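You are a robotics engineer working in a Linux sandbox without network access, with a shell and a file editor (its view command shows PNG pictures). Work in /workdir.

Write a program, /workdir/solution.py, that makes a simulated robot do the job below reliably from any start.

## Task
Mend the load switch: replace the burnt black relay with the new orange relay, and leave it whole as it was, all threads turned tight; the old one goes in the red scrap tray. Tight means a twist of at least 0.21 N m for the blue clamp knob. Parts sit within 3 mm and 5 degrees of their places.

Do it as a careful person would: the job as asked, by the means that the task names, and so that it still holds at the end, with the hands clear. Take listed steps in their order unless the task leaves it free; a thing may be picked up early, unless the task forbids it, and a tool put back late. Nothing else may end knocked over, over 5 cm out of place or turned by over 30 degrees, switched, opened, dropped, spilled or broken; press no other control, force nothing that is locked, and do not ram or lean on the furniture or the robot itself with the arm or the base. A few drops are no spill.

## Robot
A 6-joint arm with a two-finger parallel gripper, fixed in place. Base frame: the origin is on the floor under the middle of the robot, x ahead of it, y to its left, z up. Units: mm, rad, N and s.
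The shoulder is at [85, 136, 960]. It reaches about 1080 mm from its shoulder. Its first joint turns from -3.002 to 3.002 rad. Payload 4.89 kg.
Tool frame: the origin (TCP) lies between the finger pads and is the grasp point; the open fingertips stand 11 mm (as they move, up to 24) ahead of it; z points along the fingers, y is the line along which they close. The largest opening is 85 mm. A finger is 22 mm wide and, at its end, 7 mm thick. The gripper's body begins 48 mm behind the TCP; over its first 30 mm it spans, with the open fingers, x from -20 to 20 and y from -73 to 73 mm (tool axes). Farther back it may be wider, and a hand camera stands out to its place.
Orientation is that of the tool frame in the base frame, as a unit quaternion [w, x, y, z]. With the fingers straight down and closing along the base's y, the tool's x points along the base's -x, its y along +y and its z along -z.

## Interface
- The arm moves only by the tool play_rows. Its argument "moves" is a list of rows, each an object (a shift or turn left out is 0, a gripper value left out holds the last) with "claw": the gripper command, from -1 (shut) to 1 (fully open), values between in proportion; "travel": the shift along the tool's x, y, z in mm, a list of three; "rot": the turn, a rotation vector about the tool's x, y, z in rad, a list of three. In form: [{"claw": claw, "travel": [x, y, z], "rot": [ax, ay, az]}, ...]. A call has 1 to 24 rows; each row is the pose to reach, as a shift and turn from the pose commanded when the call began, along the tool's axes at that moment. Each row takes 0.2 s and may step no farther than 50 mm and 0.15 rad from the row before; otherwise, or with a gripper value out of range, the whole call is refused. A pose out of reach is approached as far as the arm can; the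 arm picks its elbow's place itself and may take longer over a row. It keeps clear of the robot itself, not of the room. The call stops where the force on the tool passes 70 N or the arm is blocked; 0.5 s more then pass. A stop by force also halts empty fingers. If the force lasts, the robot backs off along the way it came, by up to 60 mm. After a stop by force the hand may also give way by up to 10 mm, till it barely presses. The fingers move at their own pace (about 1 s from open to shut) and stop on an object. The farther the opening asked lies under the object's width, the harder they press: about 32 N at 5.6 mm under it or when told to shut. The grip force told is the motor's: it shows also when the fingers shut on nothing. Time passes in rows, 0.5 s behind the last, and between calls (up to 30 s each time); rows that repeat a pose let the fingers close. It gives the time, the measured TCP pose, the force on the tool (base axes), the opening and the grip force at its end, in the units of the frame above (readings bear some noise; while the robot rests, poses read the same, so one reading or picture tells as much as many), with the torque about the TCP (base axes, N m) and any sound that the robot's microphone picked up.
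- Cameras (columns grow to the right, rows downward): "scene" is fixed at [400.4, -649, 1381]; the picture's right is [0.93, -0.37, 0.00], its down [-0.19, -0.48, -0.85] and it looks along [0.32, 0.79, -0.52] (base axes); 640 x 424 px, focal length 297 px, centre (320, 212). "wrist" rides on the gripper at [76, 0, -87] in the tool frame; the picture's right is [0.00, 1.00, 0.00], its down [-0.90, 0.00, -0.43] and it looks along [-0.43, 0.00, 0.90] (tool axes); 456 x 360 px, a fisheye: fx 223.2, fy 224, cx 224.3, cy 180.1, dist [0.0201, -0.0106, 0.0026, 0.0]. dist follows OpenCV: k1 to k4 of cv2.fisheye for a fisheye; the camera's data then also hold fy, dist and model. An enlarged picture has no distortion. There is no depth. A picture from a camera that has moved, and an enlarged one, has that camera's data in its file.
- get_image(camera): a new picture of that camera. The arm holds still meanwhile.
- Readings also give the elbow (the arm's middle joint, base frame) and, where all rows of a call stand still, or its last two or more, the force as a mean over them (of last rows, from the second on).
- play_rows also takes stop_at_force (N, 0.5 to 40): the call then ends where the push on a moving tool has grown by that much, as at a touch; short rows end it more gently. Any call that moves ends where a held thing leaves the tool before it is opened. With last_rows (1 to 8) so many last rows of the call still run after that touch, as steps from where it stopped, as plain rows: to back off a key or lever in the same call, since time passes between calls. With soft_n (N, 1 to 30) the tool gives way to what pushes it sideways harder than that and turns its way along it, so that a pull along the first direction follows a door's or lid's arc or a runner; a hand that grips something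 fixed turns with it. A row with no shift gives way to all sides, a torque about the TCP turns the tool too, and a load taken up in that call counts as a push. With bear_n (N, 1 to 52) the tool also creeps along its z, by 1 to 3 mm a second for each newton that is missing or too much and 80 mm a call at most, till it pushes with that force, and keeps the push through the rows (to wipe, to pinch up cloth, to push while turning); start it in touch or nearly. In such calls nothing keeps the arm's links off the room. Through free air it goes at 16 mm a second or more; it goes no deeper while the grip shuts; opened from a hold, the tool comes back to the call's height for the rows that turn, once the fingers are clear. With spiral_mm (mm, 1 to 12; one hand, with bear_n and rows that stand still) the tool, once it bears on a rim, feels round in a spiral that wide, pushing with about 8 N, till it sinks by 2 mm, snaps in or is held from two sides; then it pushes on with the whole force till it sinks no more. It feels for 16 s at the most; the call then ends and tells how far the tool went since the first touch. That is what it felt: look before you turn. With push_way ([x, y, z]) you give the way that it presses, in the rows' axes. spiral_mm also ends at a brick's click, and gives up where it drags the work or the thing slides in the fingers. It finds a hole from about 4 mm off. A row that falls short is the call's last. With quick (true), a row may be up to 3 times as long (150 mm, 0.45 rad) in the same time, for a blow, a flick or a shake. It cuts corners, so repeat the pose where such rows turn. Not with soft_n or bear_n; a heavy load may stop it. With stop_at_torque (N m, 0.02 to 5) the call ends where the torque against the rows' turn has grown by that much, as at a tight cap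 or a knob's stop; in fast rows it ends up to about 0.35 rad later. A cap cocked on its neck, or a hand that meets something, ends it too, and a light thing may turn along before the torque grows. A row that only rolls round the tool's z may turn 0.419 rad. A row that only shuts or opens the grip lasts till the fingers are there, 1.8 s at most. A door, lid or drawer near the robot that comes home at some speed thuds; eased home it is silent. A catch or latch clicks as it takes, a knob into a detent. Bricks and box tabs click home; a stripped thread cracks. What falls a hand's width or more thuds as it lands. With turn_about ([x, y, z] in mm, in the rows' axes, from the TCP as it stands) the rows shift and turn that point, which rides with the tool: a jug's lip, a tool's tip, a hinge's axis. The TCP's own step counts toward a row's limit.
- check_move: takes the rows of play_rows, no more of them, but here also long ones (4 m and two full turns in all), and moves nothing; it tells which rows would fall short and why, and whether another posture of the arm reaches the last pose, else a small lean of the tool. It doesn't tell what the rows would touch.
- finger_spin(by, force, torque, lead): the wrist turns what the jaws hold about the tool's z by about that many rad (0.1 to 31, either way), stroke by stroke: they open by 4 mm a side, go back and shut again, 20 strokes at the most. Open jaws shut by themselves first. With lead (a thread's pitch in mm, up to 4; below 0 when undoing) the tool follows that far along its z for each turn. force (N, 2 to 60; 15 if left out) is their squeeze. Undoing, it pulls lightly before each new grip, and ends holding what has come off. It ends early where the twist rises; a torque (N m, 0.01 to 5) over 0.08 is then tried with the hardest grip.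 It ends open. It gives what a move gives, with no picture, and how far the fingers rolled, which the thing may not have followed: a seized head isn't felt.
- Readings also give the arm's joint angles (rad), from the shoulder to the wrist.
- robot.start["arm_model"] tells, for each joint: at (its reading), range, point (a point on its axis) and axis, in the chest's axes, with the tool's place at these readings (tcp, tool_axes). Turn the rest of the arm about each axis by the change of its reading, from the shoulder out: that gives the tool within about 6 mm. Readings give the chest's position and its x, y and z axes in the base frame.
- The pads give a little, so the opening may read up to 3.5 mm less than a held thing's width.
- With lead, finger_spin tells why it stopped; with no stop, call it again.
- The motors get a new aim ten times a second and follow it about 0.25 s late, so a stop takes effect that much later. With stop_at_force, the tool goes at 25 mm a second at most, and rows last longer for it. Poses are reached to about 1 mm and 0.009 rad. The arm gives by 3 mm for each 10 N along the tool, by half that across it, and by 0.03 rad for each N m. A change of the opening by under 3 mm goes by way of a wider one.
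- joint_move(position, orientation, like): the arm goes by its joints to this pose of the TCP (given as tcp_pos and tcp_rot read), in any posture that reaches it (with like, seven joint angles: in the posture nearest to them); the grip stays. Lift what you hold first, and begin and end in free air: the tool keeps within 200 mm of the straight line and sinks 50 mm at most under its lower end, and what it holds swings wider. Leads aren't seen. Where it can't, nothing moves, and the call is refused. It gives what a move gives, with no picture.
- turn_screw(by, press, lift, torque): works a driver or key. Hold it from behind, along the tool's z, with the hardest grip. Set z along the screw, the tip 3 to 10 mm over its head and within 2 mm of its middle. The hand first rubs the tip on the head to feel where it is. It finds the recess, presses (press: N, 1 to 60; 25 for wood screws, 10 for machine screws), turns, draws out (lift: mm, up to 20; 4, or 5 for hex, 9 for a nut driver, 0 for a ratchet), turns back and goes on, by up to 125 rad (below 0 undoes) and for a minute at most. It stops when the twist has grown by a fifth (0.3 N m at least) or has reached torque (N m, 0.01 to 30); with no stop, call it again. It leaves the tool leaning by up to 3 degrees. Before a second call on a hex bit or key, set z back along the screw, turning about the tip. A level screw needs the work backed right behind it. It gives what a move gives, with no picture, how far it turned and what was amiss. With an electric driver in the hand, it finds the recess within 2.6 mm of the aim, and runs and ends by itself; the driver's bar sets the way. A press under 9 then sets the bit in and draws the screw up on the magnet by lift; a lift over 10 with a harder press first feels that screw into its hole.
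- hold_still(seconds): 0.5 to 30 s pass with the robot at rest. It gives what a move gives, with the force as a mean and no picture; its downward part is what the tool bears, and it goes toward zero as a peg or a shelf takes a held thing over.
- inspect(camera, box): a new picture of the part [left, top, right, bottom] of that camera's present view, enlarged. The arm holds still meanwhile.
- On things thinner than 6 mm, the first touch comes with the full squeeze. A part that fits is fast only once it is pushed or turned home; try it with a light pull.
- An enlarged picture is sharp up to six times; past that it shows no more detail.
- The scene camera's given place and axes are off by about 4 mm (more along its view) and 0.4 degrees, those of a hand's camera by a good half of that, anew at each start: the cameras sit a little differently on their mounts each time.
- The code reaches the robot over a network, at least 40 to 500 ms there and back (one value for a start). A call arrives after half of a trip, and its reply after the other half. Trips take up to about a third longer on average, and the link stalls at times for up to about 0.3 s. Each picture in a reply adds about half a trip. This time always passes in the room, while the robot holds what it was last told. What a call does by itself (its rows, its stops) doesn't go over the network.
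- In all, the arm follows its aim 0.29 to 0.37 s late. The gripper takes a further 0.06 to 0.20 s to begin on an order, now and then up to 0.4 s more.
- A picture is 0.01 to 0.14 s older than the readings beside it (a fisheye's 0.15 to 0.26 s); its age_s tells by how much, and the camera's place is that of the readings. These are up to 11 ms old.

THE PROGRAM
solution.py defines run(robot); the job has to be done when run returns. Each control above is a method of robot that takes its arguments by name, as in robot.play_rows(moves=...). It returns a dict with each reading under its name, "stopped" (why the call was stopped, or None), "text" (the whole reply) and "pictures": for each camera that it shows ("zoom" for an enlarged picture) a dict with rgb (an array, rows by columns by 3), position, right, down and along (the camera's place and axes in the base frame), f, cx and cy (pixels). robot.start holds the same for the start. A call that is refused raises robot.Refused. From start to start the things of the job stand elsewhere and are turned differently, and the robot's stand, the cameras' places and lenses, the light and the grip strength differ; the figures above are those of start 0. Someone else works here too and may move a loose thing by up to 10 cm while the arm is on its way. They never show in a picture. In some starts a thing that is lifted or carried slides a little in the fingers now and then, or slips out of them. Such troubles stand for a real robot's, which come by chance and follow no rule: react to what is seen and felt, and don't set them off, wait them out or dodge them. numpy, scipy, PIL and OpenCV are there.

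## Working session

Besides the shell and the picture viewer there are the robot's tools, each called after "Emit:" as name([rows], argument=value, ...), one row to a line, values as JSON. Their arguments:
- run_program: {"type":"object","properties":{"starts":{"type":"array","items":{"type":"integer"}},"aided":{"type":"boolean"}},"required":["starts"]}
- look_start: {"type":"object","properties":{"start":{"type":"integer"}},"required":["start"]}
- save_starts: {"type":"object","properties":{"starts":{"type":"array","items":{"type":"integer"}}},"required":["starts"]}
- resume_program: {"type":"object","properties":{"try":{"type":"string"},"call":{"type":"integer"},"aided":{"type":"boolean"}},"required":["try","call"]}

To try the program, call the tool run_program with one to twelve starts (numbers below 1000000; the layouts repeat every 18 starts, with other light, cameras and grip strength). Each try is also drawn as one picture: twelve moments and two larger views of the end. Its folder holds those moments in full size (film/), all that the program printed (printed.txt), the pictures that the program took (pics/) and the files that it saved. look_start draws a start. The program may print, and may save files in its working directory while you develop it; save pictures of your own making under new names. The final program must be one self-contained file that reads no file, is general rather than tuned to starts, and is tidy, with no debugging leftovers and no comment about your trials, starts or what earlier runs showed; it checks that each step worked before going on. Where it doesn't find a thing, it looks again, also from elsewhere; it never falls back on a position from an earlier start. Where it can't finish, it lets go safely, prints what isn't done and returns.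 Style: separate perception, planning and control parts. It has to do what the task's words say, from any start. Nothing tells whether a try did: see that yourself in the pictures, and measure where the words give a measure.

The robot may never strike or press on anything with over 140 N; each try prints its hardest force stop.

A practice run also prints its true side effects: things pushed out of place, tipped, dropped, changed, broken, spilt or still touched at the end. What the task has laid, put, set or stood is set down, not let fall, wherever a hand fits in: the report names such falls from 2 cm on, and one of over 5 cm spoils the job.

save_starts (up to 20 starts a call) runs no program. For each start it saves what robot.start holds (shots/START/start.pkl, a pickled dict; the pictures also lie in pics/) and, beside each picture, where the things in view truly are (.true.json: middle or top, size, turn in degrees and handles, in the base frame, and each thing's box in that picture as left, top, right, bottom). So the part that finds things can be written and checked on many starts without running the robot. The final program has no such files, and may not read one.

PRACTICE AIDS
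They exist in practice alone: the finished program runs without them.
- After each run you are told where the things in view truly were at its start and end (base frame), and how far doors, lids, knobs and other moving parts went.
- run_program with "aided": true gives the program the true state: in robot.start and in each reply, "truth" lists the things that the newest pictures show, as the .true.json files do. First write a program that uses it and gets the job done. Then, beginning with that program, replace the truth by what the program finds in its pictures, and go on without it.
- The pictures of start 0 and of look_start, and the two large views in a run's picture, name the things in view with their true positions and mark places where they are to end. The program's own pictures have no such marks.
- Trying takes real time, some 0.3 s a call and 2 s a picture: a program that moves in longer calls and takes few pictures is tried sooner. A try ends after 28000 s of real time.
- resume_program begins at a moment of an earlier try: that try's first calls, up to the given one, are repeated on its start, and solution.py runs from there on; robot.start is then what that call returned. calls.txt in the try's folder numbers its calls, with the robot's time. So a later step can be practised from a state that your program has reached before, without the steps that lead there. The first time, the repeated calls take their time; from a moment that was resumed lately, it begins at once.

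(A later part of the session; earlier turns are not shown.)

View /workdir/runs/014_start12/film.png

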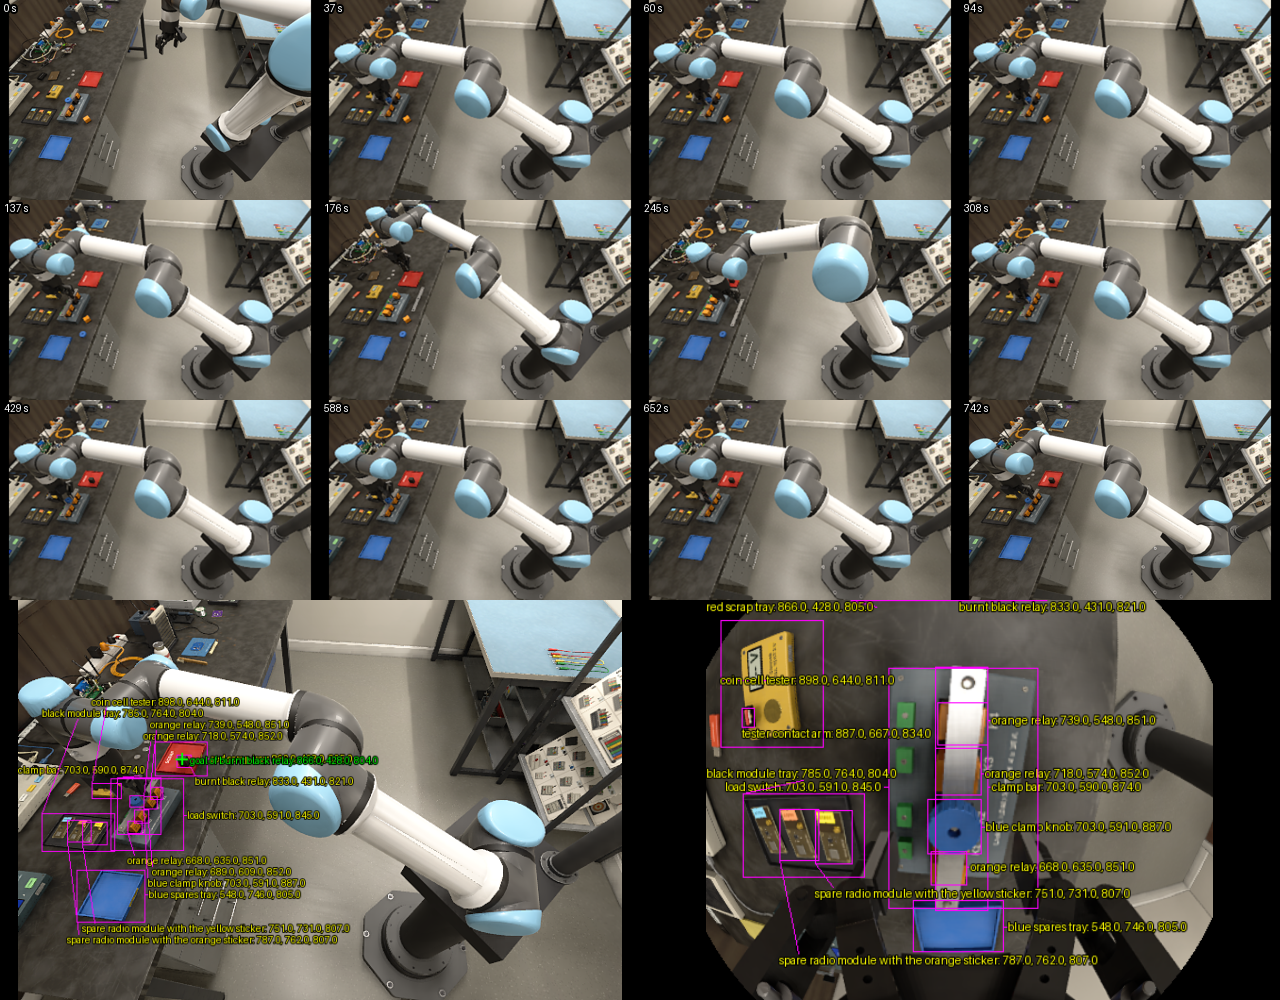

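```bash
cd /workdir && sed -n '/== tighten_knob/,$p' runs/014_start12/log.txt | grep -v settle | cut -c1-170 | tail -75; grep fit_switch runs/014_start12/log.txt
```

```text
   514.3 knob_stroke>roll n10 [  0.3   0.4 106.9] y17 e [ 0.5 -0.2 -0.9] F [0.2 0.1 0.6] M0.01 g 40.8   
   519.1 knob_stroke>shut n2 [  0.3   0.  106.4] y17 e [ 0.1  0.2 -0.4] F [-1.1 -0.8 -0.3] M0.00 g 28.1   
   520.1 knob_stroke>roll n16 [ -0.   -0.4 106.3] y16 e [-0.4 -0.3 -0.8] F [-2.1 -0.3  0.9] M-0.61 g 27.7 snap stopped in row 2: the torque grew by the amount asked 
    twist -0.13
   527.6 final_turns>roll n5 [  0.8   0.1 106.1] y-3 e [0.9 0.1 0.2] F [ 1.   0.  -0.2] M0.33 g 29.9 snap, snap, snap, snap  
    twist 0.12
   534.2 final_turns>roll n5 [  1.   -0.3 105.6] y-24 e [0.1 0.4 0.5] F [ 2.9 -0.5 -0.5] M0.03 g 28.8   
    twist -0.12
   540.9 final_turns>roll n5 [ -0.1  -0.6 105.6] y-43 e [-0.9  0.7  0.5] F [-1.9 -3.2 -0.6] M0.49 g 29.8 snap, snap, snap, snap  
    twist 0.28
   547.1 final_turns>roll n3 [  0.2  -0.5 105.5] y-49 e [-0.5  0.6  0.6] F [-1.9 -3.9  0.4] M0.46 g 29.8   
    twist 0.19
   553.8 final_turns>roll n5 [  0.1  -0.6 105.4] y-70 e [-0.3  0.8  0.7] F [-4.6 -3.5  1.5] M0.13 g 29.1 pop  
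    twist 0.02
   560.4 final_turns>roll n5 [ -0.1   0.4 105.2] y-89 e [-0.8  0.4  0.9] F [-0.6  1.2 -1. ] M0.55 g 28.9 snap  
    twist 0.24
   566.9 final_turns>roll n4 [ -0.   0. 105.] y-103 e [-0.4  0.7  1.1] F [-2.  -0.5  0.3] M0.45 g 30.0 pop  
    twist 0.11
   573.5 final_turns>roll n5 [ -0.2   0.1 105. ] y-123 e [-0.2  1.   1.1] F [-0.9 -0.1  1.7] M0.03 g 28.3 snap  
    twist -0.09
   580.1 final_turns>roll n5 [ -0.4   0.1 104.8] y-143 e [0.2 1.1 1.3] F [-2.2  0.4  0.1] M0.41 g 29.8 pop  
    twist 0.13
   586.8 final_turns>roll n5 [ -0.3  -0.1 104.8] y-163 e [0.7 0.8 1.3] F [-3.7  1.7 -0.3] M0.11 g 29.0 snap  
    twist -0.11
   593.4 final_turns>roll n5 [ -0.3   0.1 104.7] y177 e [0.7 0.8 1.4] F [-3.7  1.4  1.3] M0.55 g 29.0   
    twist 0.27
   599.6 final_turns>roll n3 [ -0.1   0.4 104.5] y169 e [0.6 0.8 1.6] F [-0.8 -0.2  1.2] M0.42 g 29.7 pop  
   601.1 knob_stroke>open n1 [ -0.1   0.4 104.5] y168 e [0.6 0.8 1.6] F [-0.8  0.2  0.7] M0.02 g 40.8   
   604.2 knob_stroke>roll n11 [ -0.1   0.1 104.9] y17 e [-0.4 -0.8  1.1] F [-0.1  0.2  0. ] M-0.01 g 40.8   
   605.9 knob_stroke>shut n2 [ -0.1   0.1 105. ] y17 e [-0.4 -0.8  1. ] F [-0.4 -1.2  0.5] M-0.13 g 29.2 snap  
   606.9 knob_stroke>roll n16 [ -0.1   0.2 104.9] y14 e [ 0.2 -0.8  0.2] F [0.5 0.6 1.1] M-0.59 g 28.7 pop stopped in row 2: the torque grew by the amount asked 
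    twist -0.19
   613.4 final_turns>roll n5 [ -0.5  -0.1 104.8] y-3 e [-0.5 -0.   0.1] F [-0.6 -0.5 -0.1] M0.48 g 29.2 pop  
    twist 0.30
   619.4 final_turns>roll n2 [ -0.5   0.1 104.7] y-9 e [ 0.1 -0.1  0.1] F [ 0.6 -1.2  0.4] M0.45 g 29.6   
    twist 0.18
   626.0 final_turns>roll n5 [ -0.7   0.4 104.9] y-30 e [-0.1 -0.5 -0.1] F [ 2.   5.1 -0.6] M0.09 g 29.0 snap  
    twist -0.12
   632.6 final_turns>roll n5 [ -0.9   0.4 104.7] y-49 e [-0.4 -0.5  0.1] F [ 1.7  2.7 -0.3] M0.61 g 29.4 pop  
    twist 0.28
   638.9 final_turns>roll n3 [ -1.1   0.4 104.7] y-56 e [-0.7 -0.4  0.1] F [ 3.   3.5 -0.2] M0.41 g 29.7 pop  
    twist 0.20
   645.6 final_turns>roll n5 [ -0.5   0.4 104.9] y-76 e [-0.2 -0.4 -0.1] F [ 1.4  0.1 -0.5] M0.12 g 28.9   
    twist -0.03
   652.2 final_turns>roll n5 [ -0.4   0.2 104.9] y-95 e [-0.1 -0.3 -0.1] F [1.7 1.5 0.1] M0.59 g 28.9   
    twist 0.27
   659.4 final_turns>roll n3 [ -0.4   0.4 104.8] y-104 e [-0.4 -0.3  0. ] F [ 1.9 -0.9 -0.5] M0.11 g 30.0   
    twist 0.12
   666.0 final_turns>roll n5 [  0.1   0.6 105.8] y-124 e [-0.5 -0.8 -1. ] F [ 1.4 -1.1  1.2] M0.09 g 28.8 snap  
    twist -0.19
   672.6 final_turns>roll n5 [  0.3   0.4 106.2] y-144 e [-0.6 -0.7 -1.4] F [ 6.3  1.8 -2. ] M0.27 g 27.5   
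    twist 0.13
   679.2 final_turns>roll n5 [  0.4  -0.2 106.1] y-163 e [-0.3 -0.8 -1.3] F [ 2.3 -0.9  0.3] M0.46 g 29.3 snap  
    twist 0.14
   685.9 final_turns>roll n5 [  0.6  -0.3 106. ] y176 e [-0.7 -1.  -1.2] F [ 0.2 -5.5 -0.1] M0.36 g 30.1   
   689.1 knob_stroke>open n1 [  0.6  -0.5 104.9] y176 e [-0.6 -1.1 -0.1] F [-0.8 -0.6  0.2] M0.02 g 40.9   
   692.0 knob_stroke>roll n10 [ -0.1   0.1 106.2] y17 e [ 0.4  0.2 -0.2] F [-1.3 -0.6  0.7] M0.02 g 40.9   
   696.6 knob_stroke>shut n2 [  0.8   0.3 105.9] y17 e [0.6 0.6 0.1] F [ 0.1  1.9 -0.3] M0.15 g 28.0 pop, pop, pop, pop  
   697.5 knob_stroke>roll n16 [  0.8   0.2 106.1] y16 e [ 0.1  0.8 -1. ] F [-0.9 -0.3  0.2] M-0.02 g 28.0 snap, snap, snap, snap stopped in row 2: the torque grew by the 
    twist -0.02
   704.2 final_turns>roll n5 [  1.2   0.1 105.8] y-2 e [0.2 0.4 0.3] F [ 0.7 -0.1  0.1] M0.38 g 30.2 snap, snap, snap, snap  
    twist 0.15
   710.8 final_turns>roll n5 [  2.3   0.1 105.9] y-23 e [ 1.   0.4 -0.1] F [-1.2 -5.   0.6] M0.02 g 28.6 snap, snap, snap, snap  
    twist -0.10
   717.4 final_turns>roll n5 [  1.1  -0.8 105.4] y-43 e [-0.1  0.9  0.4] F [-2.3 -4.8 -0.2] M0.28 g 29.3 pop, pop, pop, pop  
    twist 0.18
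   724.1 final_turns>roll n5 [  0.8  -1.2 105.8] y-63 e [-0.   1.3  0. ] F [-3.4 -4.2  0.5] M0.13 g 29.0 pop  
    twist 0.02
   730.8 final_turns>roll n5 [  0.3  -0.3 105.9] y-82 e [-0.5  0.8 -0.1] F [-2.8  0.2  0.3] M0.54 g 29.0   
    twist 0.33
   737.8 tighten_knob>open n1 [  0.4  -0.2 105.8] y-82 e [-0.5  0.7  0. ] F [ 0.1  0.  -0.3] M-0.02 g 41.2   
   739.1 rise>move n2 [  0.5  -0.1 128.3] y-83 e [-0.5  0.5 -0.8] F [-0.6  1.2  0.3] M-0.02 g 41.2   
   741.4 fly>move n7 [ -0.1  -0.1 128.1] y-46 e [-0.1  0.1 -0.6] F [-0.1  0.2 -0.1] M-0.01 g 60.0   
v027_watch_switch []
    fit_switch [703.5 591.6 799.8] y-50.4 t0.0
    fit_switch [703.  590.9 799.8] y-44.9 t0.0
    fit_switch [703.  591.  799.8] y-44.8 t0.0
    fit_switch [703.  591.  799.8] y-44.9 t0.0
    fit_switch [703.1 591.1 799.8] y-44.9 t0.0
    fit_switch [703.1 590.9 799.8] y-44.8 t0.0
    fit_switch [703.4 590.9 799.8] y-44.9 t0.0
    fit_switch [703.3 590.9 799.8] y-44.9 t0.0
    fit_switch [703.5 591.6 799.8] y-50.4 t0.0
```

```bash
cd /workdir && sed -n '/== tighten_knob/,$p' runs/014_start7/log.txt | grep -v settle | cut -c1-170 | tail -26; grep fit_switch runs/014_start7/log.txt; sed -n '/== fit_bar/,/== fit_knob/p' runs/014_start12/log.txt | cut -c1-200 | head -24
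```

```text
   394.2 final_turns>roll n5 [ -0.1  -0.1 105.8] y86 e [0. 0. 0.] F [ 1.5 -0.5 -0.6] M0.04 g 27.6 pop  
    twist 0.08
   401.2 final_turns>roll n5 [ -0.2  -0.1 105.6] y66 e [-0.  -0.1  0.2] F [-0.1  0.2  0.1] M0.27 g 27.6 pop  
    twist 0.11
   408.3 knob_stroke>open n1 [ -0.8   0.1 105.6] y66 e [ 0.4 -0.6  0.2] F [-0.1  0.1  0. ] M0.00 g 40.8 snap  
   412.2 knob_stroke>roll n15 [ -0.3   0.  105.9] y23 e [-0.  -0.2  0.1] F [-0.3  0.2  0.4] M-0.01 g 40.8   
   417.1 knob_stroke>shut n2 [ -0.    0.  106.7] y23 e [-0.  -0.1 -0.7] F [-0.9  2.2  0.3] M-0.08 g 28.1   
   418.1 knob_stroke>roll n16 [ -0.1   0.2 106.6] y21 e [ 0.2 -0.  -1.5] F [-0.3 -1.   2. ] M-0.26 g 27.5 pop stopped in row 2: the torque grew by the amount asked 
    twist -0.10
   425.1 final_turns>roll n5 [ -0.    0.  106.4] y3 e [-0.1  0.1  0.2] F [ 2.4  4.8 -0.2] M0.36 g 27.5 snap  
    twist 0.12
   432.1 final_turns>roll n5 [ -0.    0.  106.3] y-17 e [0.  0.  0.1] F [ 0.9 -1.1  0. ] M0.53 g 28.0 pop  
    twist 0.18
   439.0 final_turns>roll n5 [ -0.2  -0.1 106.2] y-37 e [-0.2  0.1  0.2] F [1.4 1.3 1. ] M0.45 g 29.8   
    twist 0.23
   446.6 final_turns>roll n4 [ -0.    0.  105.9] y-52 e [0.  0.  0.5] F [-2.1  1.2 -0.9] M0.15 g 29.8 pop  
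    twist -0.02
   453.6 final_turns>roll n5 [  0.   -0.1 106.4] y-71 e [ 0.1  0.  -0. ] F [-1.2  1.   1.1] M0.54 g 27.9   
    twist 0.29
   459.9 final_turns>roll n2 [  0.1  -0.1 106.5] y-77 e [ 0.2  0.  -0.1] F [-2.4  0.2  0.4] M0.56 g 27.9   
    twist 0.36
   467.3 tighten_knob>open n1 [  0.2   0.1 106.1] y-78 e [ 0.1 -0.2  0.3] F [ 0.9 -0.4 -0.2] M0.01 g 40.9   
   468.6 rise>move n2 [  0.3   0.1 127.7] y-78 e [ 0.3 -0.3 -0.2] F [-0.5 -0.1 -0.4] M0.01 g 40.9   
   470.8 fly>move n7 [  0.5  -1.  127.7] y-46 e [ 0.5  1.  -0.2] F [-0.6  0.2  0.7] M-0.03 g 60.0   
v024_watch_switch []
    fit_switch [561.6 589.1 801. ] y-46.5 t0.0
    fit_switch [562.2 590.1 801. ] y-45.2 t0.0
    fit_switch [562.2 590.  801. ] y-45.2 t0.0
    fit_switch [562.4 590.1 801. ] y-45.2 t0.0
    fit_switch [562.  589.6 801. ] y-45.1 t0.0
    fit_switch [562.  589.6 801. ] y-45.4 t0.0
    fit_switch [562.1 589.7 801. ] y-45.5 t0.0
    fit_switch [561.5 589.7 801. ] y-45.6 t0.0
    fit_switch [561.6 589.1 801. ] y-46.5 t0.0
== fit_bar
   222.7 rise>move n3 [ 23.4   0.2 117.2] y-45 e [ 0.1 -0.4 10.3] F [ 1.   0.4 -0.2] M-0.02 g 39.3   
   224.6 rise>move n4 [ 23.6   0.1 127.3] y-45 e [ 0.1 -0.4  0.2] F [ 0.   0.2 -0.2] M0.00 g 39.3   
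   226.6 fly>move n6 [  80.7 -103.1  126.5] y-45 e [ 0.4 -0.5  1. ] F [ 0.1 -0.1 -0.9] M0.01 g 59.8   
v017_look_at [('clamp b', [687.0, 461.0, 805.0], -45.0, 0)]
    find_bar [686.7 461.2 805.4] y-44.8 t0.3
   229.1 close_on>move n6 [  80.4 -103.7   42.1] y-45 e [0.3 0.1 0.3] F [ 0.2 -1.  -0.2] M0.00 g 32.2   
   231.0 close_on>feel n6 [  79.8 -103.1   33.3] y-45 e [-0.2 -0.4 -6.9] F [-0.7  0.6  0.3] M0.01 g 32.2  stopped in row 6: TOUCH 
   232.3 back_off>open n1 [  79.8 -103.1   33.3] y-45 e [-0.1 -0.1 -0. ] F [ 0.1  0.7 -0.4] M0.02 g 43.9   
   234.1 rise>move n5 [  80.7 -104.3  127.5] y-45 e [ 0.8  1.1 -0. ] F [ 0.3 -0.3 -0.5] M0.00 g 43.9   
   235.6 fly>move n3 [  80.7 -104.3  127.3] y-45 e [0.6 0.7 0.2] F [-0.7  0.1 -0.4] M-0.01 g 59.9   
v018_look_at []
    find_bar None
   239.8 fly>move n15 [ 82.6 -94.3 219.6] y-144 e [ 0.5 -1.1  0.4] F [-0.3 -0.2  0. ] M-0.02 g 84.7   
v019_survey []
    find_bar [606.  501.7 805.7] y-44.6 t0.0
   245.5 fly>move n15 [  -6.1 -132.4  127.7] y-45 e [-0.5  0.5 -0.2] F [ 0.1 -0.1 -0.5] M-0.03 g 60.3   
v020_look_at [('clamp b', [606.0, 503.0, 805.0], -45.0, 0)]
    find_bar [606.2 503.4 805.3] y-44.6 t0.0
   247.9 close_on>move n6 [  -7.1 -131.4   42.3] y-45 e [-0.4  0.9 -0.3] F [-1.   0.5 -0.6] M0.01 g 32.0   
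   249.3 close_on>settle n3 [  -5.9 -131.    42.4] y-45 e [ 0.8  0.6 -0.4] F [ 0.4  0.  -0.7] M0.01 g 32.0   
   250.8 close_on>settle n3 [  -6.1 -130.4   41.4] y-45 e [ 0.6 -0.1  0.6] F [-0.1  0.4  0.7] M-0.04 g 32.0   
   252.9 close_on>feel n6 [  -6.2 -130.2   25.4] y-45 e [ 0.5 -0.3  0.6] F [-0.3  0.8 -0.4] M0.04 g 32.0   
   254.5 close_on>shut n2 [  -6.2 -130.2   25.4] y-45 e [ 0.5 -0.3  0.6] F [ 0.4 -0.3  0. ] M0.01 g 18.0   
```

```bash
cd /workdir && grep -l finger_spin dev/*.py; for r in 004 005 006 007 008 009 010; do echo "== $r: $(grep -c . runs/${r}_start4/calls.txt) calls; $(grep -c finger_spin runs/${r}_start4/calls.txt) spins"; done; grep -h "blue cl" runs/014_start*/log.txt | grep -o "v0[0-9]*_[a-z_]*\|('blue cl[^)]*)" | paste - - | head -30; ls runs/014_start1 | head -50; head -5 runs/014_start1/calls.txt | cut -c1-250
```

```text
dev/e2.py
dev/e3.py
dev/e6.py
== 004: 38 calls; 1 spins
== 005: 47 calls; 3 spins
== 006: 90 calls; 3 spins
== 007: 138 calls; 3 spins
== 008: 157 calls; 6 spins
== 009: 156 calls; 5 spins
== 010: 184 calls; 5 spins
v008_gauge	('blue cl', [479.0, 546.0, 911.0], 23.0, 1)
v020_look_at	('blue cl', [477.0, 545.0, 808.0], 23.0, 0)
v022_gauge	('blue cl', [633.0, 521.0, 911.0], 54.0, 1)
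v008_gauge	('blue cl', [527.0, 618.0, 913.0], 25.0, 0)
v023_look_at	('blue cl', [528.0, 618.0, 808.0], 24.0, 0)
v025_gauge	('blue cl', [703.0, 590.0, 910.0], 54.0, 0)
v008_gauge	('blue cl', [408.0, 605.0, 913.0], 23.0, 0)
v020_look_at	('blue cl', [406.0, 605.0, 808.0], 22.0, 0)
v022_gauge	('blue cl', [564.0, 589.0, 912.0], 52.0, 0)
calls.txt
film
film.png
log.txt
pics
printed.txt
solution.py
v001_survey.pkl
v002_find_switch.pkl
v003_find_switch.pkl
v004_find_switch.pkl
v005_find_switch.pkl
v006_survey.pkl
v007_watch_switch.pkl
v008_gauge.pkl
v009_survey.pkl
v010_watch_switch.pkl
v011_gauge.pkl
v012_watch_switch.pkl
v013_scrap_burnt_relay.pkl
v014_look_at.pkl
v015_watch_switch.pkl
v016_gauge.pkl
v017_look_at.pkl
v018_watch_switch.pkl
v019_gauge.pkl
v020_look_at.pkl
v021_watch_switch.pkl
v022_gauge.pkl
v023_watch_switch.pkl
v024_watch_switch.pkl
1 0.2 s get_image
2 3.7 s play_rows
3 4.0 s get_image
4 7.7 s play_rows
5 8.0 s inspect
```

```bash
cd /workdir && for r in 005 006 007 008 009 010; do echo "== $r"; grep -n finger_spin runs/${r}_start4/calls.txt | cut -c1-160 | tail -4; grep -i -B0 -A1 "spin\|rolled" runs/${r}_start4/printed.txt | cut -c1-330 | head -14; done
```

```text
== 005
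37:37 116.5 s finger_spin
40:40 191.7 s finger_spin
42:42 240.1 s finger_spin
['clock: 191.7', 'tcp_pos: [598.6, 484.6, 909.9]', 'tcp_rot: [-0.003, 0.999, 0.044, -0.001]', 'force: [-0.9, 0.0, 0.3]', 'mean force: [0.0, 0.11, -0.13]', 'moment: [-0.01, 0.01, 0.02]', 'finger_gap: 44.8', 'gripper_force: 0.1', 'fingers rolled: -15.01', 'strokes: 6']
[{'name': 'blue clamp knob', 'centre': [598.0, 484.0, 892.0], 'size': [30.0, 30.0, 17.0], 'yaw': -126.0, 'tilt': 0, 'foot_top_z': [884.0, 901.0]}]
['clock: 240.1', 'tcp_pos: [597.6, 484.6, 916.0]', 'tcp_rot: [0.005, 0.999, 0.04, 0.0]', 'force: [-0.6, 0.1, 0.4]', 'moment: [-0.01, -0.01, 0.0]', 'finger_gap: 29.9', 'gripper_force: 32.9', 'fingers rolled: -9.425', 'strokes: 4', 'stopped: it has come off its thread and is still held']
[{'name': 'blue clamp knob', 'centre': [598.0, 484.0, 898.0], 'size': [30.0, 30.0, 17.0], 'yaw': 54.0, 'tilt': 1, 'foot_top_z': [889.0, 907.0]}]
== 006
37:37 116.5 s finger_spin
40:40 191.7 s finger_spin
42:42 240.1 s finger_spin
== 007
37:37 116.5 s finger_spin
40:40 191.7 s finger_spin
42:42 240.1 s finger_spin
== 008
42:42 240.1 s finger_spin
139:139 454.8 s finger_spin
141:141 523.3 s finger_spin
143:143 547.9 s finger_spin
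['clock: 454.8', 'tcp_pos: [597.4, 484.1, 910.4]', 'tcp_rot: [0.006, 0.843, 0.537, 0.002]', 'force: [0.1, -0.2, 0.3]', 'mean force: [-0.11, -0.15, 0.04]', 'moment: [0.01, -0.03, 0.01]', 'finger_gap: 42.6', 'gripper_force: 0.0', 'fingers rolled: 20.071', 'strokes: 7']
[{'name': 'blue clamp knob', 'centre': [598.0, 484.0, 890.0], 'size': [30.0, 30.0, 17.0], 'yaw': -47.0, 'tilt': 0, 'foot_top_z': [882.0, 899.0]}]
['clock: 523.3', 'tcp_pos: [597.5, 484.3, 908.3]', 'tcp_rot: [0.004, 0.842, 0.539, 0.002]', 'force: [-0.5, -0.8, 0.6]', 'mean force: [0.43, 0.07, 0.16]', 'moment: [-0.01, 0.01, 0.02]', 'finger_gap: 42.0', 'gripper_force: 0.1', 'fingers rolled: 15.708', 'strokes: 6']
[{'name': 'blue clamp knob', 'centre': [597.0, 484.0, 888.0], 'size': [30.0, 30.0, 17.0], 'yaw': 133.0, 'tilt': 0, 'foot_top_z': [879.0, 896.0]}]
['clock: 547.9', 'tcp_pos: [597.6, 484.3, 907.9]', 'tcp_rot: [0.005, 0.364, 0.931, -0.004]', 'force: [1.6, 0.8, -0.2]', 'moment: [-0.15, 0.01, 0.03]', 'finger_gap: 29.7', 'gripper_force: 33.1', 'heard: pop', 'fingers rolled: 2.182', 'strokes: 3', 'stopped: it has come off its thread and is still held']
[{'name': 'blue clamp knob', 'centre': [597.0, 484.0, 887.0], 'size': [30.0, 30.0, 17.0], 'yaw': -35.0, 'tilt': 0, 'foot_top_z': [879.0, 896.0]}]
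== 009
40:40 191.7 s finger_spin
42:42 240.1 s finger_spin
139:139 454.8 s finger_spin
141:141 523.3 s finger_spin
== 010
40:40 191.7 s finger_spin
42:42 240.1 s finger_spin
139:139 454.8 s finger_spin
141:141 523.3 s finger_spin
```

```bash
cd /workdir && cat runs/008_start4/solution.py | tail -32; echo ------; tail -22 runs/010_start4/solution.py; cut -c1-260 runs/010_start4/printed.txt | head -70
```

```text
        o=s.take(s.r.play_rows(moves=[dict(claw=mm/42.5-1)])); s.log('grip %s'%mm); return o
    def pic(s,name,box=None,cam='wrist'):
        o=s.r.get_image(camera=cam) if box is None else s.r.inspect(camera=cam,box=box)
        p=list(o['pictures'].values())[0]
        pickle.dump(dict(pic=p,p=s.p,R=s.R,truth=o.get('truth')),open(name+'.pkl','wb'))
        return p
def truth(o,name):
    T=o['truth']
    if isinstance(T,dict): T=T['things']
    return [t for t in T if t['name']==name]
def brief(o): print([l for l in o['text'].split('\n') if not l.startswith(('chest','elbow','joint'))])
def lower(a,dist,step=1.0,f=3):
    n=int(np.ceil(dist/step)); d=a.R.T@np.array([0,0,-1.])
    while n>0:
        m=min(n,24); n-=m
        o=a.take(a.r.play_rows(moves=[dict(travel=(d*step*(i+1)).tolist()) for i in range(m)],stop_at_force=f)); a.log('lower')
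        if o['stopped']: break
    return o
def run(robot):
    a=Arm(robot)
    for i in range(5):
        o=a.take(robot.finger_spin(by=31,lead=1.0,torque=0.32)); brief(o)
        print(truth(robot.get_image(camera='wrist'),'blue clamp knob'))
        if 'stopped' in o['text']: break
    R=a.R@Rot.from_rotvec([0,0,-1.0]).as_matrix()
    a.go(a.p,R)
    a.grip(0)
    for i in range(8):
        o=a.take(robot.play_rows(moves=[dict(rot=[0,0,0.01])]*3)); brief(o)
        if abs(o['moment'][2])>0.35: break
    print(truth(robot.get_image(camera='wrist'),'blue clamp knob'))
    a.grip(45); a.go(a.p+[0,0,50])
------
    n=int(np.ceil(dist/step)); d=a.R.T@np.array([0,0,-1.])
    while n>0:
        m=min(n,24); n-=m
        o=a.take(a.r.play_rows(moves=[dict(travel=(d*step*(i+1)).tolist()) for i in range(m)],stop_at_force=f)); a.log('lower')
        if o['stopped']: break
    return o
def run(robot):
    a=Arm(robot)
    a.take(robot.play_rows(moves=[dict(rot=[0,0,-0.4*(i+1)]) for i in range(11)]))
    a.grip(0)
    def show(o): print(o['clock'],o['joint angles'][6],o['tcp_pos'],o['force'],o['moment'],o['finger_gap'],o.get('heard'),o['stopped'])
    show(a.take(robot.play_rows(moves=[dict(rot=[0,0,0.25*(j+1)]) for j in range(7)])))
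    for i in range(22):
        o=a.take(robot.play_rows(moves=[dict(rot=[0,0,0.1])])); show(o)
        if abs(o['moment'][2])>0.4: break
    show(a.take(robot.hold_still(seconds=1)))
    show(a.take(robot.hold_still(seconds=1)))
    print(truth(robot.get_image(camera='wrist'),'blue clamp knob'))
    a.grip(45); show(a.o); show(a.take(robot.hold_still(seconds=1))); a.grip(0); show(a.o)
    for i in range(12):
        o=a.take(robot.play_rows(moves=[dict(rot=[0,0,-0.05])])); show(o)
    a.grip(45)
grip 0 None t 528.6 p [597.5, 484.4, 908.5] F [-0.4, 0.3, -0.4] M [0.05, -0.04, 0.0] gap 29.7 32.8 stop None
531.0 -0.101 [597.3, 484.4, 908.3] [-0.3, -0.1, 0.2] [0.06, 0.05, 0.06] 29.7 None None
532.1 -0.005 [597.3, 484.4, 908.3] [0.7, -0.1, 0.3] [0.1, 0.05, 0.06] 29.7 None None
533.3 0.099 [597.3, 484.4, 908.2] [0.1, -0.8, 0.1] [-0.01, -0.03, 0.09] 29.7 None None
534.5 0.195 [597.3, 484.4, 908.2] [0.8, 0.5, 0.5] [-0.1, -0.06, 0.12] 29.7 None None
535.7 0.295 [597.3, 484.5, 908.2] [1.2, -1.5, 0.0] [0.17, 0.07, 0.1] 29.7 None None
536.9 0.394 [597.3, 484.5, 908.2] [-0.5, 0.6, 0.4] [-0.09, -0.04, 0.22] 29.7 None None
538.2 0.494 [597.3, 484.5, 908.2] [0.5, 1.6, -0.6] [-0.08, -0.04, 0.12] 29.7 pop None
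539.4 0.597 [597.3, 484.5, 908.2] [-0.4, -0.2, 1.3] [-0.16, -0.07, 0.11] 29.7 None None
540.5 0.695 [597.3, 484.6, 908.1] [0.6, -1.5, 0.8] [-0.05, -0.06, 0.14] 29.7 None None
541.7 0.792 [597.3, 484.6, 908.1] [-0.6, -0.7, 1.0] [0.13, -0.01, 0.15] 29.7 None None
542.8 0.897 [597.3, 484.6, 908.1] [0.0, -0.1, 0.6] [-0.26, 0.12, 0.21] 29.7 None None
544.0 0.995 [597.2, 484.6, 908.1] [-1.3, -0.1, 0.8] [0.14, -0.04, 0.21] 29.7 None None
545.2 1.089 [597.1, 484.6, 908.0] [0.5, -0.3, 0.3] [0.05, 0.0, 0.32] 29.7 snap None
547.3 1.201 [597.2, 484.7, 908.1] [1.6, 1.2, -2.2] [-0.07, 0.02, 0.06] 29.7 None None
548.5 1.3 [597.2, 484.7, 908.4] [-0.9, -1.2, -2.5] [0.07, -0.02, 0.18] 29.2 pop None
549.6 1.398 [597.3, 484.6, 908.6] [-0.5, 0.8, 0.2] [-0.01, -0.02, 0.03] 28.5 snap None
550.8 1.494 [597.2, 484.7, 908.6] [2.4, 3.9, 0.0] [-0.08, 0.03, 0.3] 28.3 None None
552.0 1.592 [597.1, 484.8, 908.6] [0.4, 1.3, 0.0] [0.04, -0.21, 0.28] 27.6 pop None
553.1 1.693 [597.2, 484.9, 908.6] [-0.1, 0.2, 0.3] [-0.13, -0.23, 0.29] 27.6 pop None
554.3 1.791 [597.2, 484.8, 908.6] [1.9, -0.7, -0.7] [-0.04, -0.07, 0.34] 28.1 snap None
555.5 1.888 [597.2, 484.6, 908.7] [0.9, -0.3, -0.3] [0.11, 0.46, 0.42] 28.1 None None
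557.2 1.895 [597.2, 484.5, 908.7] [-2.3, -0.9, 0.3] [0.12, 0.24, 0.3] 28.1 snap None
559.0 1.897 [597.1, 484.6, 908.7] [-2.8, -0.2, 0.1] [0.07, 0.17, 0.15] 28.1 pop None
[{'name': 'blue clamp knob', 'centre': [597.0, 484.0, 887.0], 'size': [30.0, 30.0, 17.0], 'yaw': -53.0, 'tilt': 0, 'foot_top_z': [879.0, 896.0]}]
grip 45 None t 561.8 p [597.1, 484.6, 908.7] F [-0.1, -0.1, 1.1] M [-0.02, 0.01, -0.02] gap 44.7 0.1 stop None
561.8 1.901 [597.1, 484.6, 908.7] [-0.1, -0.1, 1.1] [-0.02, 0.01, -0.02] 44.7 snap None
563.6 1.901 [597.1, 484.6, 908.7] [-0.4, 0.5, 0.4] [0.0, 0.0, -0.01] 44.7 None None
grip 0 None t 565.3 p [597.0, 484.6, 908.8] F [1.9, 0.4, 0.3] M [-0.15, -0.27, 0.07] gap 27.9 33.0 stop None
565.3 1.899 [597.0, 484.6, 908.8] [1.9, 0.4, 0.3] [-0.15, -0.27, 0.07] 27.9 pop None
566.6 1.866 [597.1, 484.6, 908.8] [-2.0, -0.6, 0.6] [-0.06, -0.01, -0.37] 27.7 None None
567.8 1.819 [597.1, 484.5, 908.7] [-0.4, 0.2, -0.1] [-0.03, -0.14, -0.37] 27.9 None None
569.0 1.765 [597.0, 484.5, 908.7] [-0.4, 1.3, -0.5] [-0.08, -0.07, -0.33] 27.9 pop None
570.1 1.712 [597.0, 484.5, 908.7] [-4.0, -0.7, 0.7] [-0.08, -0.14, -0.3] 27.9 snap None
571.3 1.662 [597.0, 484.4, 908.7] [-1.6, -0.9, 0.6] [-0.06, -0.08, -0.21] 27.9 pop None
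572.5 1.614 [597.0, 484.4, 908.8] [-4.7, -3.5, 3.0] [0.13, 0.16, -0.34] 27.9 snap, snap None
573.6 1.564 [597.0, 484.4, 908.8] [0.0, -0.5, 0.1] [0.01, 0.11, -0.29] 27.9 pop None
574.8 1.513 [597.0, 484.4, 908.8] [-0.4, 0.5, 0.5] [-0.2, 0.0, -0.22] 27.9 None None
576.0 1.463 [596.9, 484.4, 908.8] [-0.7, -2.0, 1.0] [0.14, 0.08, -0.18] 27.9 pop None
577.1 1.407 [596.9, 484.4, 908.8] [0.6, -1.2, -0.4] [-0.23, -0.06, -0.24] 27.9 snap None
578.4 1.36 [596.9, 484.4, 908.8] [-1.3, -1.1, 1.4] [0.15, 0.06, -0.2] 27.9 None None
579.5 1.307 [596.9, 484.4, 908.8] [-0.7, 0.2, 0.0] [0.17, 0.07, -0.17] 27.9 None None
grip 45 None t 581.1 p [596.9, 484.3, 908.8] F [1.3, 0.3, -0.5] M [0.0, 0.01, 0.0] gap 44.9 0.0 stop None
```

```bash
cd /workdir && tail -20 runs/009_start4/solution.py; cut -c1-260 runs/009_start4/printed.txt | head -40; sed -n '/== remove_knob/,/== remove_bar/p' runs/014_start1/log.txt | grep -v settle | cut -c1-170 | head -40
```

```text
        m=min(n,24); n-=m
        o=a.take(a.r.play_rows(moves=[dict(travel=(d*step*(i+1)).tolist()) for i in range(m)],stop_at_force=f)); a.log('lower')
        if o['stopped']: break
    return o
def run(robot):
    a=Arm(robot)
    print(a.o['joint angles'])
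    a.take(robot.play_rows(moves=[dict(rot=[0,0,-0.4*(i+1)]) for i in range(7)]))
    a.take(robot.play_rows(moves=[dict(rot=[0,0,-0.4*(i+1)]) for i in range(4)]))
    print(a.o['joint angles'])
    a.grip(0)
    def show(o): print(o['clock'],o['joint angles'][6],o['tcp_pos'],o['force'],o['moment'],o['finger_gap'],o.get('heard'),o['stopped'])
    for i in range(5):
        show(a.take(robot.play_rows(moves=[dict(rot=[0,0,0.25*(j+1)]) for j in range(2)])))
    print(truth(robot.get_image(camera='wrist'),'blue clamp knob'))
    for i in range(24):
        o=a.take(robot.play_rows(moves=[dict(rot=[0,0,0.05])])); show(o)
        if o.get('heard') or abs(o['moment'][2])>0.5: break
    print(truth(robot.get_image(camera='wrist'),'blue clamp knob'))
    a.grip(45); a.go(a.p+[0,0,50]); print([t for t in robot.get_image(camera='wrist')['truth'] if 'relay' in t['name'] or 'clamp' in t['name']])
[0.55, 0.628, 0.0, 1.346, 1.977, 1.578, 2.552]
[0.548, 0.628, 0.0, 1.347, 1.979, 1.576, -1.847]
grip 0 None t 529.6 p [597.9, 484.0, 908.3] F [0.0, 0.3, 0.2] M [0.02, 0.0, 0.0] gap 29.8 32.3 stop None
531.0 -1.347 [597.7, 484.0, 908.1] [2.4, -2.2, -0.5] [0.03, 0.02, 0.03] 29.8 None None
532.3 -0.846 [597.4, 484.0, 908.0] [-1.6, -3.2, 0.9] [-0.12, 0.19, 0.04] 29.8 None None
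533.7 -0.344 [596.9, 483.8, 908.0] [-2.2, -3.2, 0.6] [-0.02, 0.24, 0.07] 29.8 None None
535.0 0.15 [596.7, 484.1, 907.9] [-3.4, -1.3, 0.1] [0.05, -0.03, 0.12] 29.8 None None
536.4 0.649 [596.8, 484.6, 907.9] [-3.7, 0.4, -0.6] [-0.17, 0.13, 0.13] 29.8 pop None
[{'name': 'blue clamp knob', 'centre': [598.0, 484.0, 887.0], 'size': [30.0, 30.0, 17.0], 'yaw': -10.0, 'tilt': 0, 'foot_top_z': [879.0, 896.0]}]
538.0 0.695 [596.7, 484.7, 907.9] [-0.9, 0.2, 0.8] [0.05, 0.07, 0.18] 29.8 pop None
[{'name': 'blue clamp knob', 'centre': [598.0, 484.0, 887.0], 'size': [30.0, 30.0, 17.0], 'yaw': -13.0, 'tilt': 0, 'foot_top_z': [879.0, 896.0]}]
grip 45 None t 540.0 p [596.8, 484.6, 907.9] F [-0.7, 0.6, -1.0] M [0.03, -0.03, -0.01] gap 44.7 0.0 stop None
go [596.8 484.6 957.9] t 541.4 p [596.9, 484.4, 957.7] F [-0.3, 0.1, 0.0] M [-0.02, -0.01, -0.01] gap 44.7 0.0 stop None
[{'name': 'clamp bar', 'centre': [598.0, 484.0, 874.0], 'size': [174.0, 18.0, 10.0], 'yaw': -45.0, 'tilt': 0, 'foot_top_z': [869.0, 879.0]}, {'name': 'orange relay', 'centre': [558.0, 524.0, 852.0], 'size': [21.0, 27.0, 35.0], 'yaw': -45.0, 'tilt': 0, 'foot_to
== remove_knob
    23.0 fly>move n14 [ -0.2   9.9 220.4] y-138 e [ 0.1  0.6 -0.4] F [-0.3  0.8  0.4] M-0.02 g 85.1   
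v006_survey []
    27.5 fly>move n14 [  1.1  -0.4 127.3] y-45 e [1.1 0.4 0.2] F [-0.1  0.2  0.3] M0.03 g 60.6   
v007_watch_switch []
    fit_switch [632.8 519.6 800.3] y-45.1 t0.0
    29.6 straddle_knob>move n3 [  0.4  -0.3 125.5] y-45 e [0.4 0.3 0.5] F [ 0.  -0.1  0. ] M-0.01 g 41.4   
    32.0 straddle_knob>feel n7 [ -0.9   0.3 106.8] y-45 e [-0.9 -0.3 -0.8] F [ 0.1  0.4 -0.2] M0.00 g 41.4   
    33.2 knob_stroke>open n1 [ -0.9   0.3 107.1] y-45 e [-0.9 -0.3 -1.1] F [ 0.7  0.2 -0.1] M-0.01 g 41.4   
    36.7 knob_stroke>roll n13 [ -0.4  -0.6 106. ] y49 e [-0.6 -0.4 -0. ] F [0.3 0.1 0.2] M0.02 g 41.4   
    38.5 knob_stroke>shut n2 [ -0.   -0.6 106.2] y49 e [-0.6 -0.  -0.2] F [ 1.7 -1.4  1.1] M0.00 g 29.9   
    42.6 knob_stroke>roll n16 [ -0.6  -0.8 107. ] y16 e [-1.  -0.1 -0.1] F [-0.1 -1.3  3.9] M-0.02 g 29.9   
    44.2 knob_stroke>open n1 [ -0.4  -0.6 106. ] y16 e [-0.7 -0.   0.9] F [ 0.5 -0.1  0.6] M0.02 g 40.9   
    48.4 knob_stroke>roll n16 [  0.5  -0.6 107. ] y49 e [-0.7  0.5 -0.1] F [-0.5 -0.4  0.5] M0.01 g 40.9   
    50.1 knob_stroke>shut n2 [ -0.   -0.7 107.2] y49 e [-0.7 -0.  -0.3] F [ 0.1  0.4 -0.3] M-0.05 g 29.5   
    54.3 knob_stroke>roll n16 [ -0.2  -0.5 107.7] y15 e [-0.5  0.1  0.1] F [-0.1  0.  -1.1] M0.01 g 29.5   
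    55.6 knob_stroke>open n1 [ -0.4  -0.4 107.7] y15 e [-0.6 -0.2  0.1] F [ 0.7 -0.1  1. ] M-0.03 g 41.7   
    59.8 knob_stroke>roll n16 [ -0.6  -0.6 107.5] y49 e [-0.6 -0.7  0.3] F [-0.4 -0.7  0.1] M0.03 g 41.7   
    61.9 knob_stroke>shut n2 [ -0.1  -0.1 107.2] y49 e [-0.1 -0.1  0.6] F [-0.5  0.2 -0.7] M0.01 g 27.9   
    66.1 knob_stroke>roll n16 [ -0.1   0.  108.4] y15 e [-0.1 -0.1  0.3] F [ 1.2 -0.3  0.3] M-0.02 g 27.9   
    67.4 knob_stroke>open n1 [ -0.1   0.  108.4] y15 e [-0.1 -0.1  0.3] F [-0.1  0.6  0.3] M0.01 g 41.3   
    71.6 knob_stroke>roll n16 [ -0.3  -0.1 108.5] y49 e [-0.1 -0.3  0.2] F [0.8 0.  0. ] M0.02 g 41.3   
    73.4 knob_stroke>shut n2 [ -0.   -0.1 108.6] y49 e [-0.1 -0.   0.1] F [ 0.3 -0.7 -0.1] M0.03 g 29.5   
    77.5 knob_stroke>roll n16 [ -0.3   0.2 109.7] y16 e [-0.  -0.3 -0.1] F [-0.1  0.3  0.1] M-0.04 g 29.5   
    79.1 knob_stroke>open n1 [ -0.4   0.  109.6] y16 e [-0.2 -0.4  0. ] F [-0.8  0.3  0.1] M-0.02 g 41.1   
    83.3 knob_stroke>roll n16 [ -0.4   0.2 109.7] y49 e [ 0.2 -0.3 -0.1] F [-0.1  0.1  0.2] M0.00 g 41.1   
    85.2 knob_stroke>shut n2 [ -0.1   0.2 109.9] y49 e [ 0.2 -0.1 -0.3] F [ 1.1 -0.9  0.6] M-0.02 g 30.1   
    89.3 knob_stroke>roll n16 [ -0.1   0.1 110.7] y16 e [ 0.  -0.1 -0.2] F [-0.4 -0.2  2.5] M-0.03 g 30.1   
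    90.8 knob_stroke>open n1 [  0.1  -0.3 109.9] y16 e [-0.2  0.3  0.6] F [ 1.   0.  -0.3] M-0.02 g 40.7   
    94.9 knob_stroke>roll n16 [  0.1  -1.  110.9] y49 e [-1.1  0.  -0.4] F [-0.1 -0.8  0. ] M-0.03 g 40.7   
    98.3 knob_stroke>shut n2 [  0.1  -0.3 110.9] y49 e [-0.3  0.  -0.4] F [-1.9  1.1 -0.4] M0.02 g 29.3   
   102.4 knob_stroke>roll n16 [ -0.2  -0.2 112. ] y16 e [-0.3 -0.1 -0.6] F [-3.7 -2.2  0.6] M-0.01 g 29.3   
   104.5 knob_is_caught>feel n5 [ -0.1  -0.2 112. ] y16 e [-0.2  0.   3.4] F [-3.  -1.3  1.3] M0.01 g 29.3  stopped in row 5: TOUCH 
   105.7 knob_is_caught>move n1 [ -0.1  -0.2 112. ] y16 e [-0.  -0.  -0.6] F [-4.8  1.1  0.7] M-0.02 g 29.3   
   107.7 knob_stroke>open n1 [ -0.1  -0.2 112. ] y16 e [-0.  -0.  -0.6] F [ 0.8 -0.3  0.1] M-0.01 g 41.4   
   111.9 knob_stroke>roll n16 [  0.3   0.3 111.2] y48 e [0.5 0.4 0.2] F [ 0.8  0.8 -0.4] M0.00 g 41.4   
   113.9 knob_stroke>shut n2 [ -0.    0.3 111.2] y48 e [0.5 0.1 0.2] F [-0.9  1.2  0.2] M0.00 g 27.9   
   118.1 knob_stroke>roll n16 [ -0.2   0.6 111.9] y16 e [ 0.7 -0.5  0.4] F [ 0.6 -0.6 -0.2] M0.03 g 27.7   
   120.0 knob_is_caught>feel n5 [  0.5   0.2 115.9] y16 e [0.6 0.3 0.4] F [-0.1  1.  -0.4] M0.01 g 27.7   
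   121.2 rise>move n1 [ -0.4   0.6 130.8] y16 e [ 0.6 -0.7 -0.2] F [ 0.   0.1 -0.6] M-0.02 g 27.7   
```

```bash
cd /workdir && grep -n "38[0-9]\.\|39[0-5]\." runs/014_start1/calls.txt; cat > dev/e10.py <<'EOF'
import numpy as np
def run(robot):
    def yaw():
        T=robot.get_image(camera='wrist')['truth']
        k=[t for t in T if 'knob' in t['name']][0]; s=[t for t in T if t['name']=='load switch'][0]
        return k['yaw']-s['yaw']
    def show(tag,o,more=''): print(tag,'j%.0f'%np.degrees(o['joint angles'][6]),'M%.2f'%o['moment'][2],'g',o['finger_gap'],o.get('heard') or '',(o['stopped'] or '')[:22],more)
    def roll(a,n,**k): return robot.play_rows(moves=[dict(rot=[0,0,a*(i+1)/n]) for i in range(n)],**k)
    o=robot.play_rows(moves=[dict(claw=-1)]*2); show('shut',o,yaw())
    o=roll(3.6,9); show('r',o,yaw())
    for i in range(30):
        o=roll(0.13,1); h=[robot.hold_still(seconds=0.5)['moment'][2] for _ in range(2)] if o['moment'][2]>0.15 else ''
        show('',o,(h,yaw()))
        if o['joint angles'][6]>2.8:
            robot.play_rows(moves=[dict(claw=-0.03)]); roll(-np.pi,8); o=robot.play_rows(moves=[dict(claw=-1)]*2); show('shut',o,yaw())
    robot.play_rows(moves=[dict(claw=-0.03)])
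EOF
cp dev/e10.py solution.py
```

```text
176:176 382.6 s play_rows
177:177 384.8 s play_rows
178:178 389.0 s play_rows
179:179 390.9 s play_rows
180:180 394.6 s play_rows
```

Emit:
resume_program(try="014_start1", call=178, aided=true)

```text
start 1: the program ran to its end; ended at 500 s after 101 calls; force stops 0; side effects: none; picture: runs/015_start1/film.png
truly, at the start (base frame, mm): clamp bar middle [633.0, 520.0, 874.0], turned -45.0 degrees; orange relay middle [593.0, 559.0, 852.0], turned -45.0 degrees; orange relay middle [617.0, 536.0, 852.0], turned -45.0 degrees; orange relay middle [378.0, 621.0, 817.0], turned -122.0 degrees; orange relay middle [672.0, 480.0, 852.0], turned -45.0 degrees; blue clamp knob middle [633.0, 520.0, 887.0], turned -45.0 degrees; burnt black relay middle [649.0, 503.0, 852.0], turned -45.0 degrees; red scrap tray top [795.0, 357.0, 804.0], turned -45.0 degrees; blue spares tray middle [477.0, 675.0, 805.0], turned -45.0 degrees; load switch middle [633.0, 520.0, 845.0], turned -45.0 degrees; spare radio module with the yellow sticker middle [681.0, 660.0, 807.0], turned -48.0 degrees
truly, at the end (base frame, mm): clamp bar middle [633.0, 518.0, 874.0], turned -47.0 degrees; orange relay middle [595.0, 559.0, 851.0], turned -47.0 degrees; orange relay middle [617.0, 535.0, 852.0], turned -47.0 degrees; orange relay middle [649.0, 501.0, 852.0], turned -47.0 degrees; orange relay middle [671.0, 477.0, 852.0], turned -47.0 degrees; blue clamp knob middle [633.0, 518.0, 887.0], turned -47.0 degrees; burnt black relay middle [791.0, 362.0, 821.0], turned -46.0 degrees; red scrap tray top [796.0, 357.0, 804.0], turned -45.0 degrees; load switch middle [633.0, 518.0, 845.0], turned -47.0 degrees; spare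 radio module with the yellow sticker middle [681.0, 660.0, 807.0], turned -48.0 degrees; tester contact arm middle [817.0, 596.0, 834.0], turned to -40.0 degrees (shut -40.0, open 0.0); spare radio module with the orange sticker middle [716.0, 691.0, 807.0], turned -44.0 degrees; black module tray middle [714.0, 693.0, 804.0], turned -45.0 degrees; coin cell tester middle [827.0, 573.0, 811.0], turned -45.0 degrees; blue spares tray middle [477.0, 675.0, 805.0], turned -45.0 degrees; red scrap tray middle [796.0, 357.0, 805.0], turned -45.0 degrees
truly, parts that move: START key slides from 0 (shut) to 2 (open) mm: -0 at the start, -0 to -0 on the way, -0 at the end; jig turn catch turns from 0 (shut) to 90 (open) degrees: 90 at the start, 90 to 90 on the way, 90 at the end; tester contact arm turns from -40 (shut) to 0 (open) degrees: -40 at the start, -40 to -40 on the way, -40 at the end
shut j-164 M-0.02 g 29.1   5.0
r j43 M0.00 g 29.1   158.0
 j50 M0.04 g 29.1   ('', 151.0)
 j58 M0.04 g 29.1   ('', 143.0)
 j65 M0.03 g 29.1   ('', 135.0)
 j72 M0.05 g 29.1   ('', 128.0)
 j80 M0.05 g 29.1   ('', 121.0)
 j87 M0.07 g 29.1   ('', 113.0)
 j95 M0.10 g 29.1   ('', 106.0)
 j102 M0.13 g 29.1   ('', 98.0)
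 j109 M0.15 g 29.1   ('', 91.0)
 j117 M0.21 g 29.1   ([0.05, 0.06], 83.0)
 j124 M0.11 g 29.1 pop  ('', 76.0)
 j132 M0.13 g 29.1 pop  ('', 68.0)
 j139 M0.11 g 29.1 pop  ('', 62.0)
 j147 M0.26 g 29.1 pop  ([0.23, 0.13], 54.0)
 j154 M0.26 g 29.1 snap  ([0.23, 0.26], 46.0)
 j161 M0.32 g 29.1   ([0.24, 0.26], 38.0)
shut j-18 M0.18 g 29.2   38.0
 j-12 M0.38 g 29.2 snap  ([0.23, 0.19], 31.0)
 j-4 M0.41 g 29.2   ([0.26, 0.1], 23.0)
 j3 M0.54 g 29.2   ([0.19, 0.14], 16.0)
 j11 M0.57 g 29.7 pop  ([0.31, 0.26], 11.0)
 j19 M0.44 g 30.3 snap  ([0.19, 0.19], 11.0)
 j26 M0.15 g 30.3 snap  ('', 11.0)
 j34 M0.17 g 29.0 pop  ([-0.07, -0.05], 11.0)
 j41 M-0.03 g 28.3   ('', 10.0)
 j48 M0.49 g 28.0 pop  ([0.44, 0.27], 9.0)
 j55 M0.55 g 28.0   ([0.42, 0.1], 2.0)
 j62 M0.69 g 28.8 pop  ([0.52, 0.35], 1.0)
 j70 M0.55 g 29.4   ([0.33, 0.22], 0.0)
 j78 M0.28 g 29.8 snap  ([0.08, 0.1], 0.0)
 j86 M0.26 g 29.6 snap  ([0.12, 0.08], 0.0)
```

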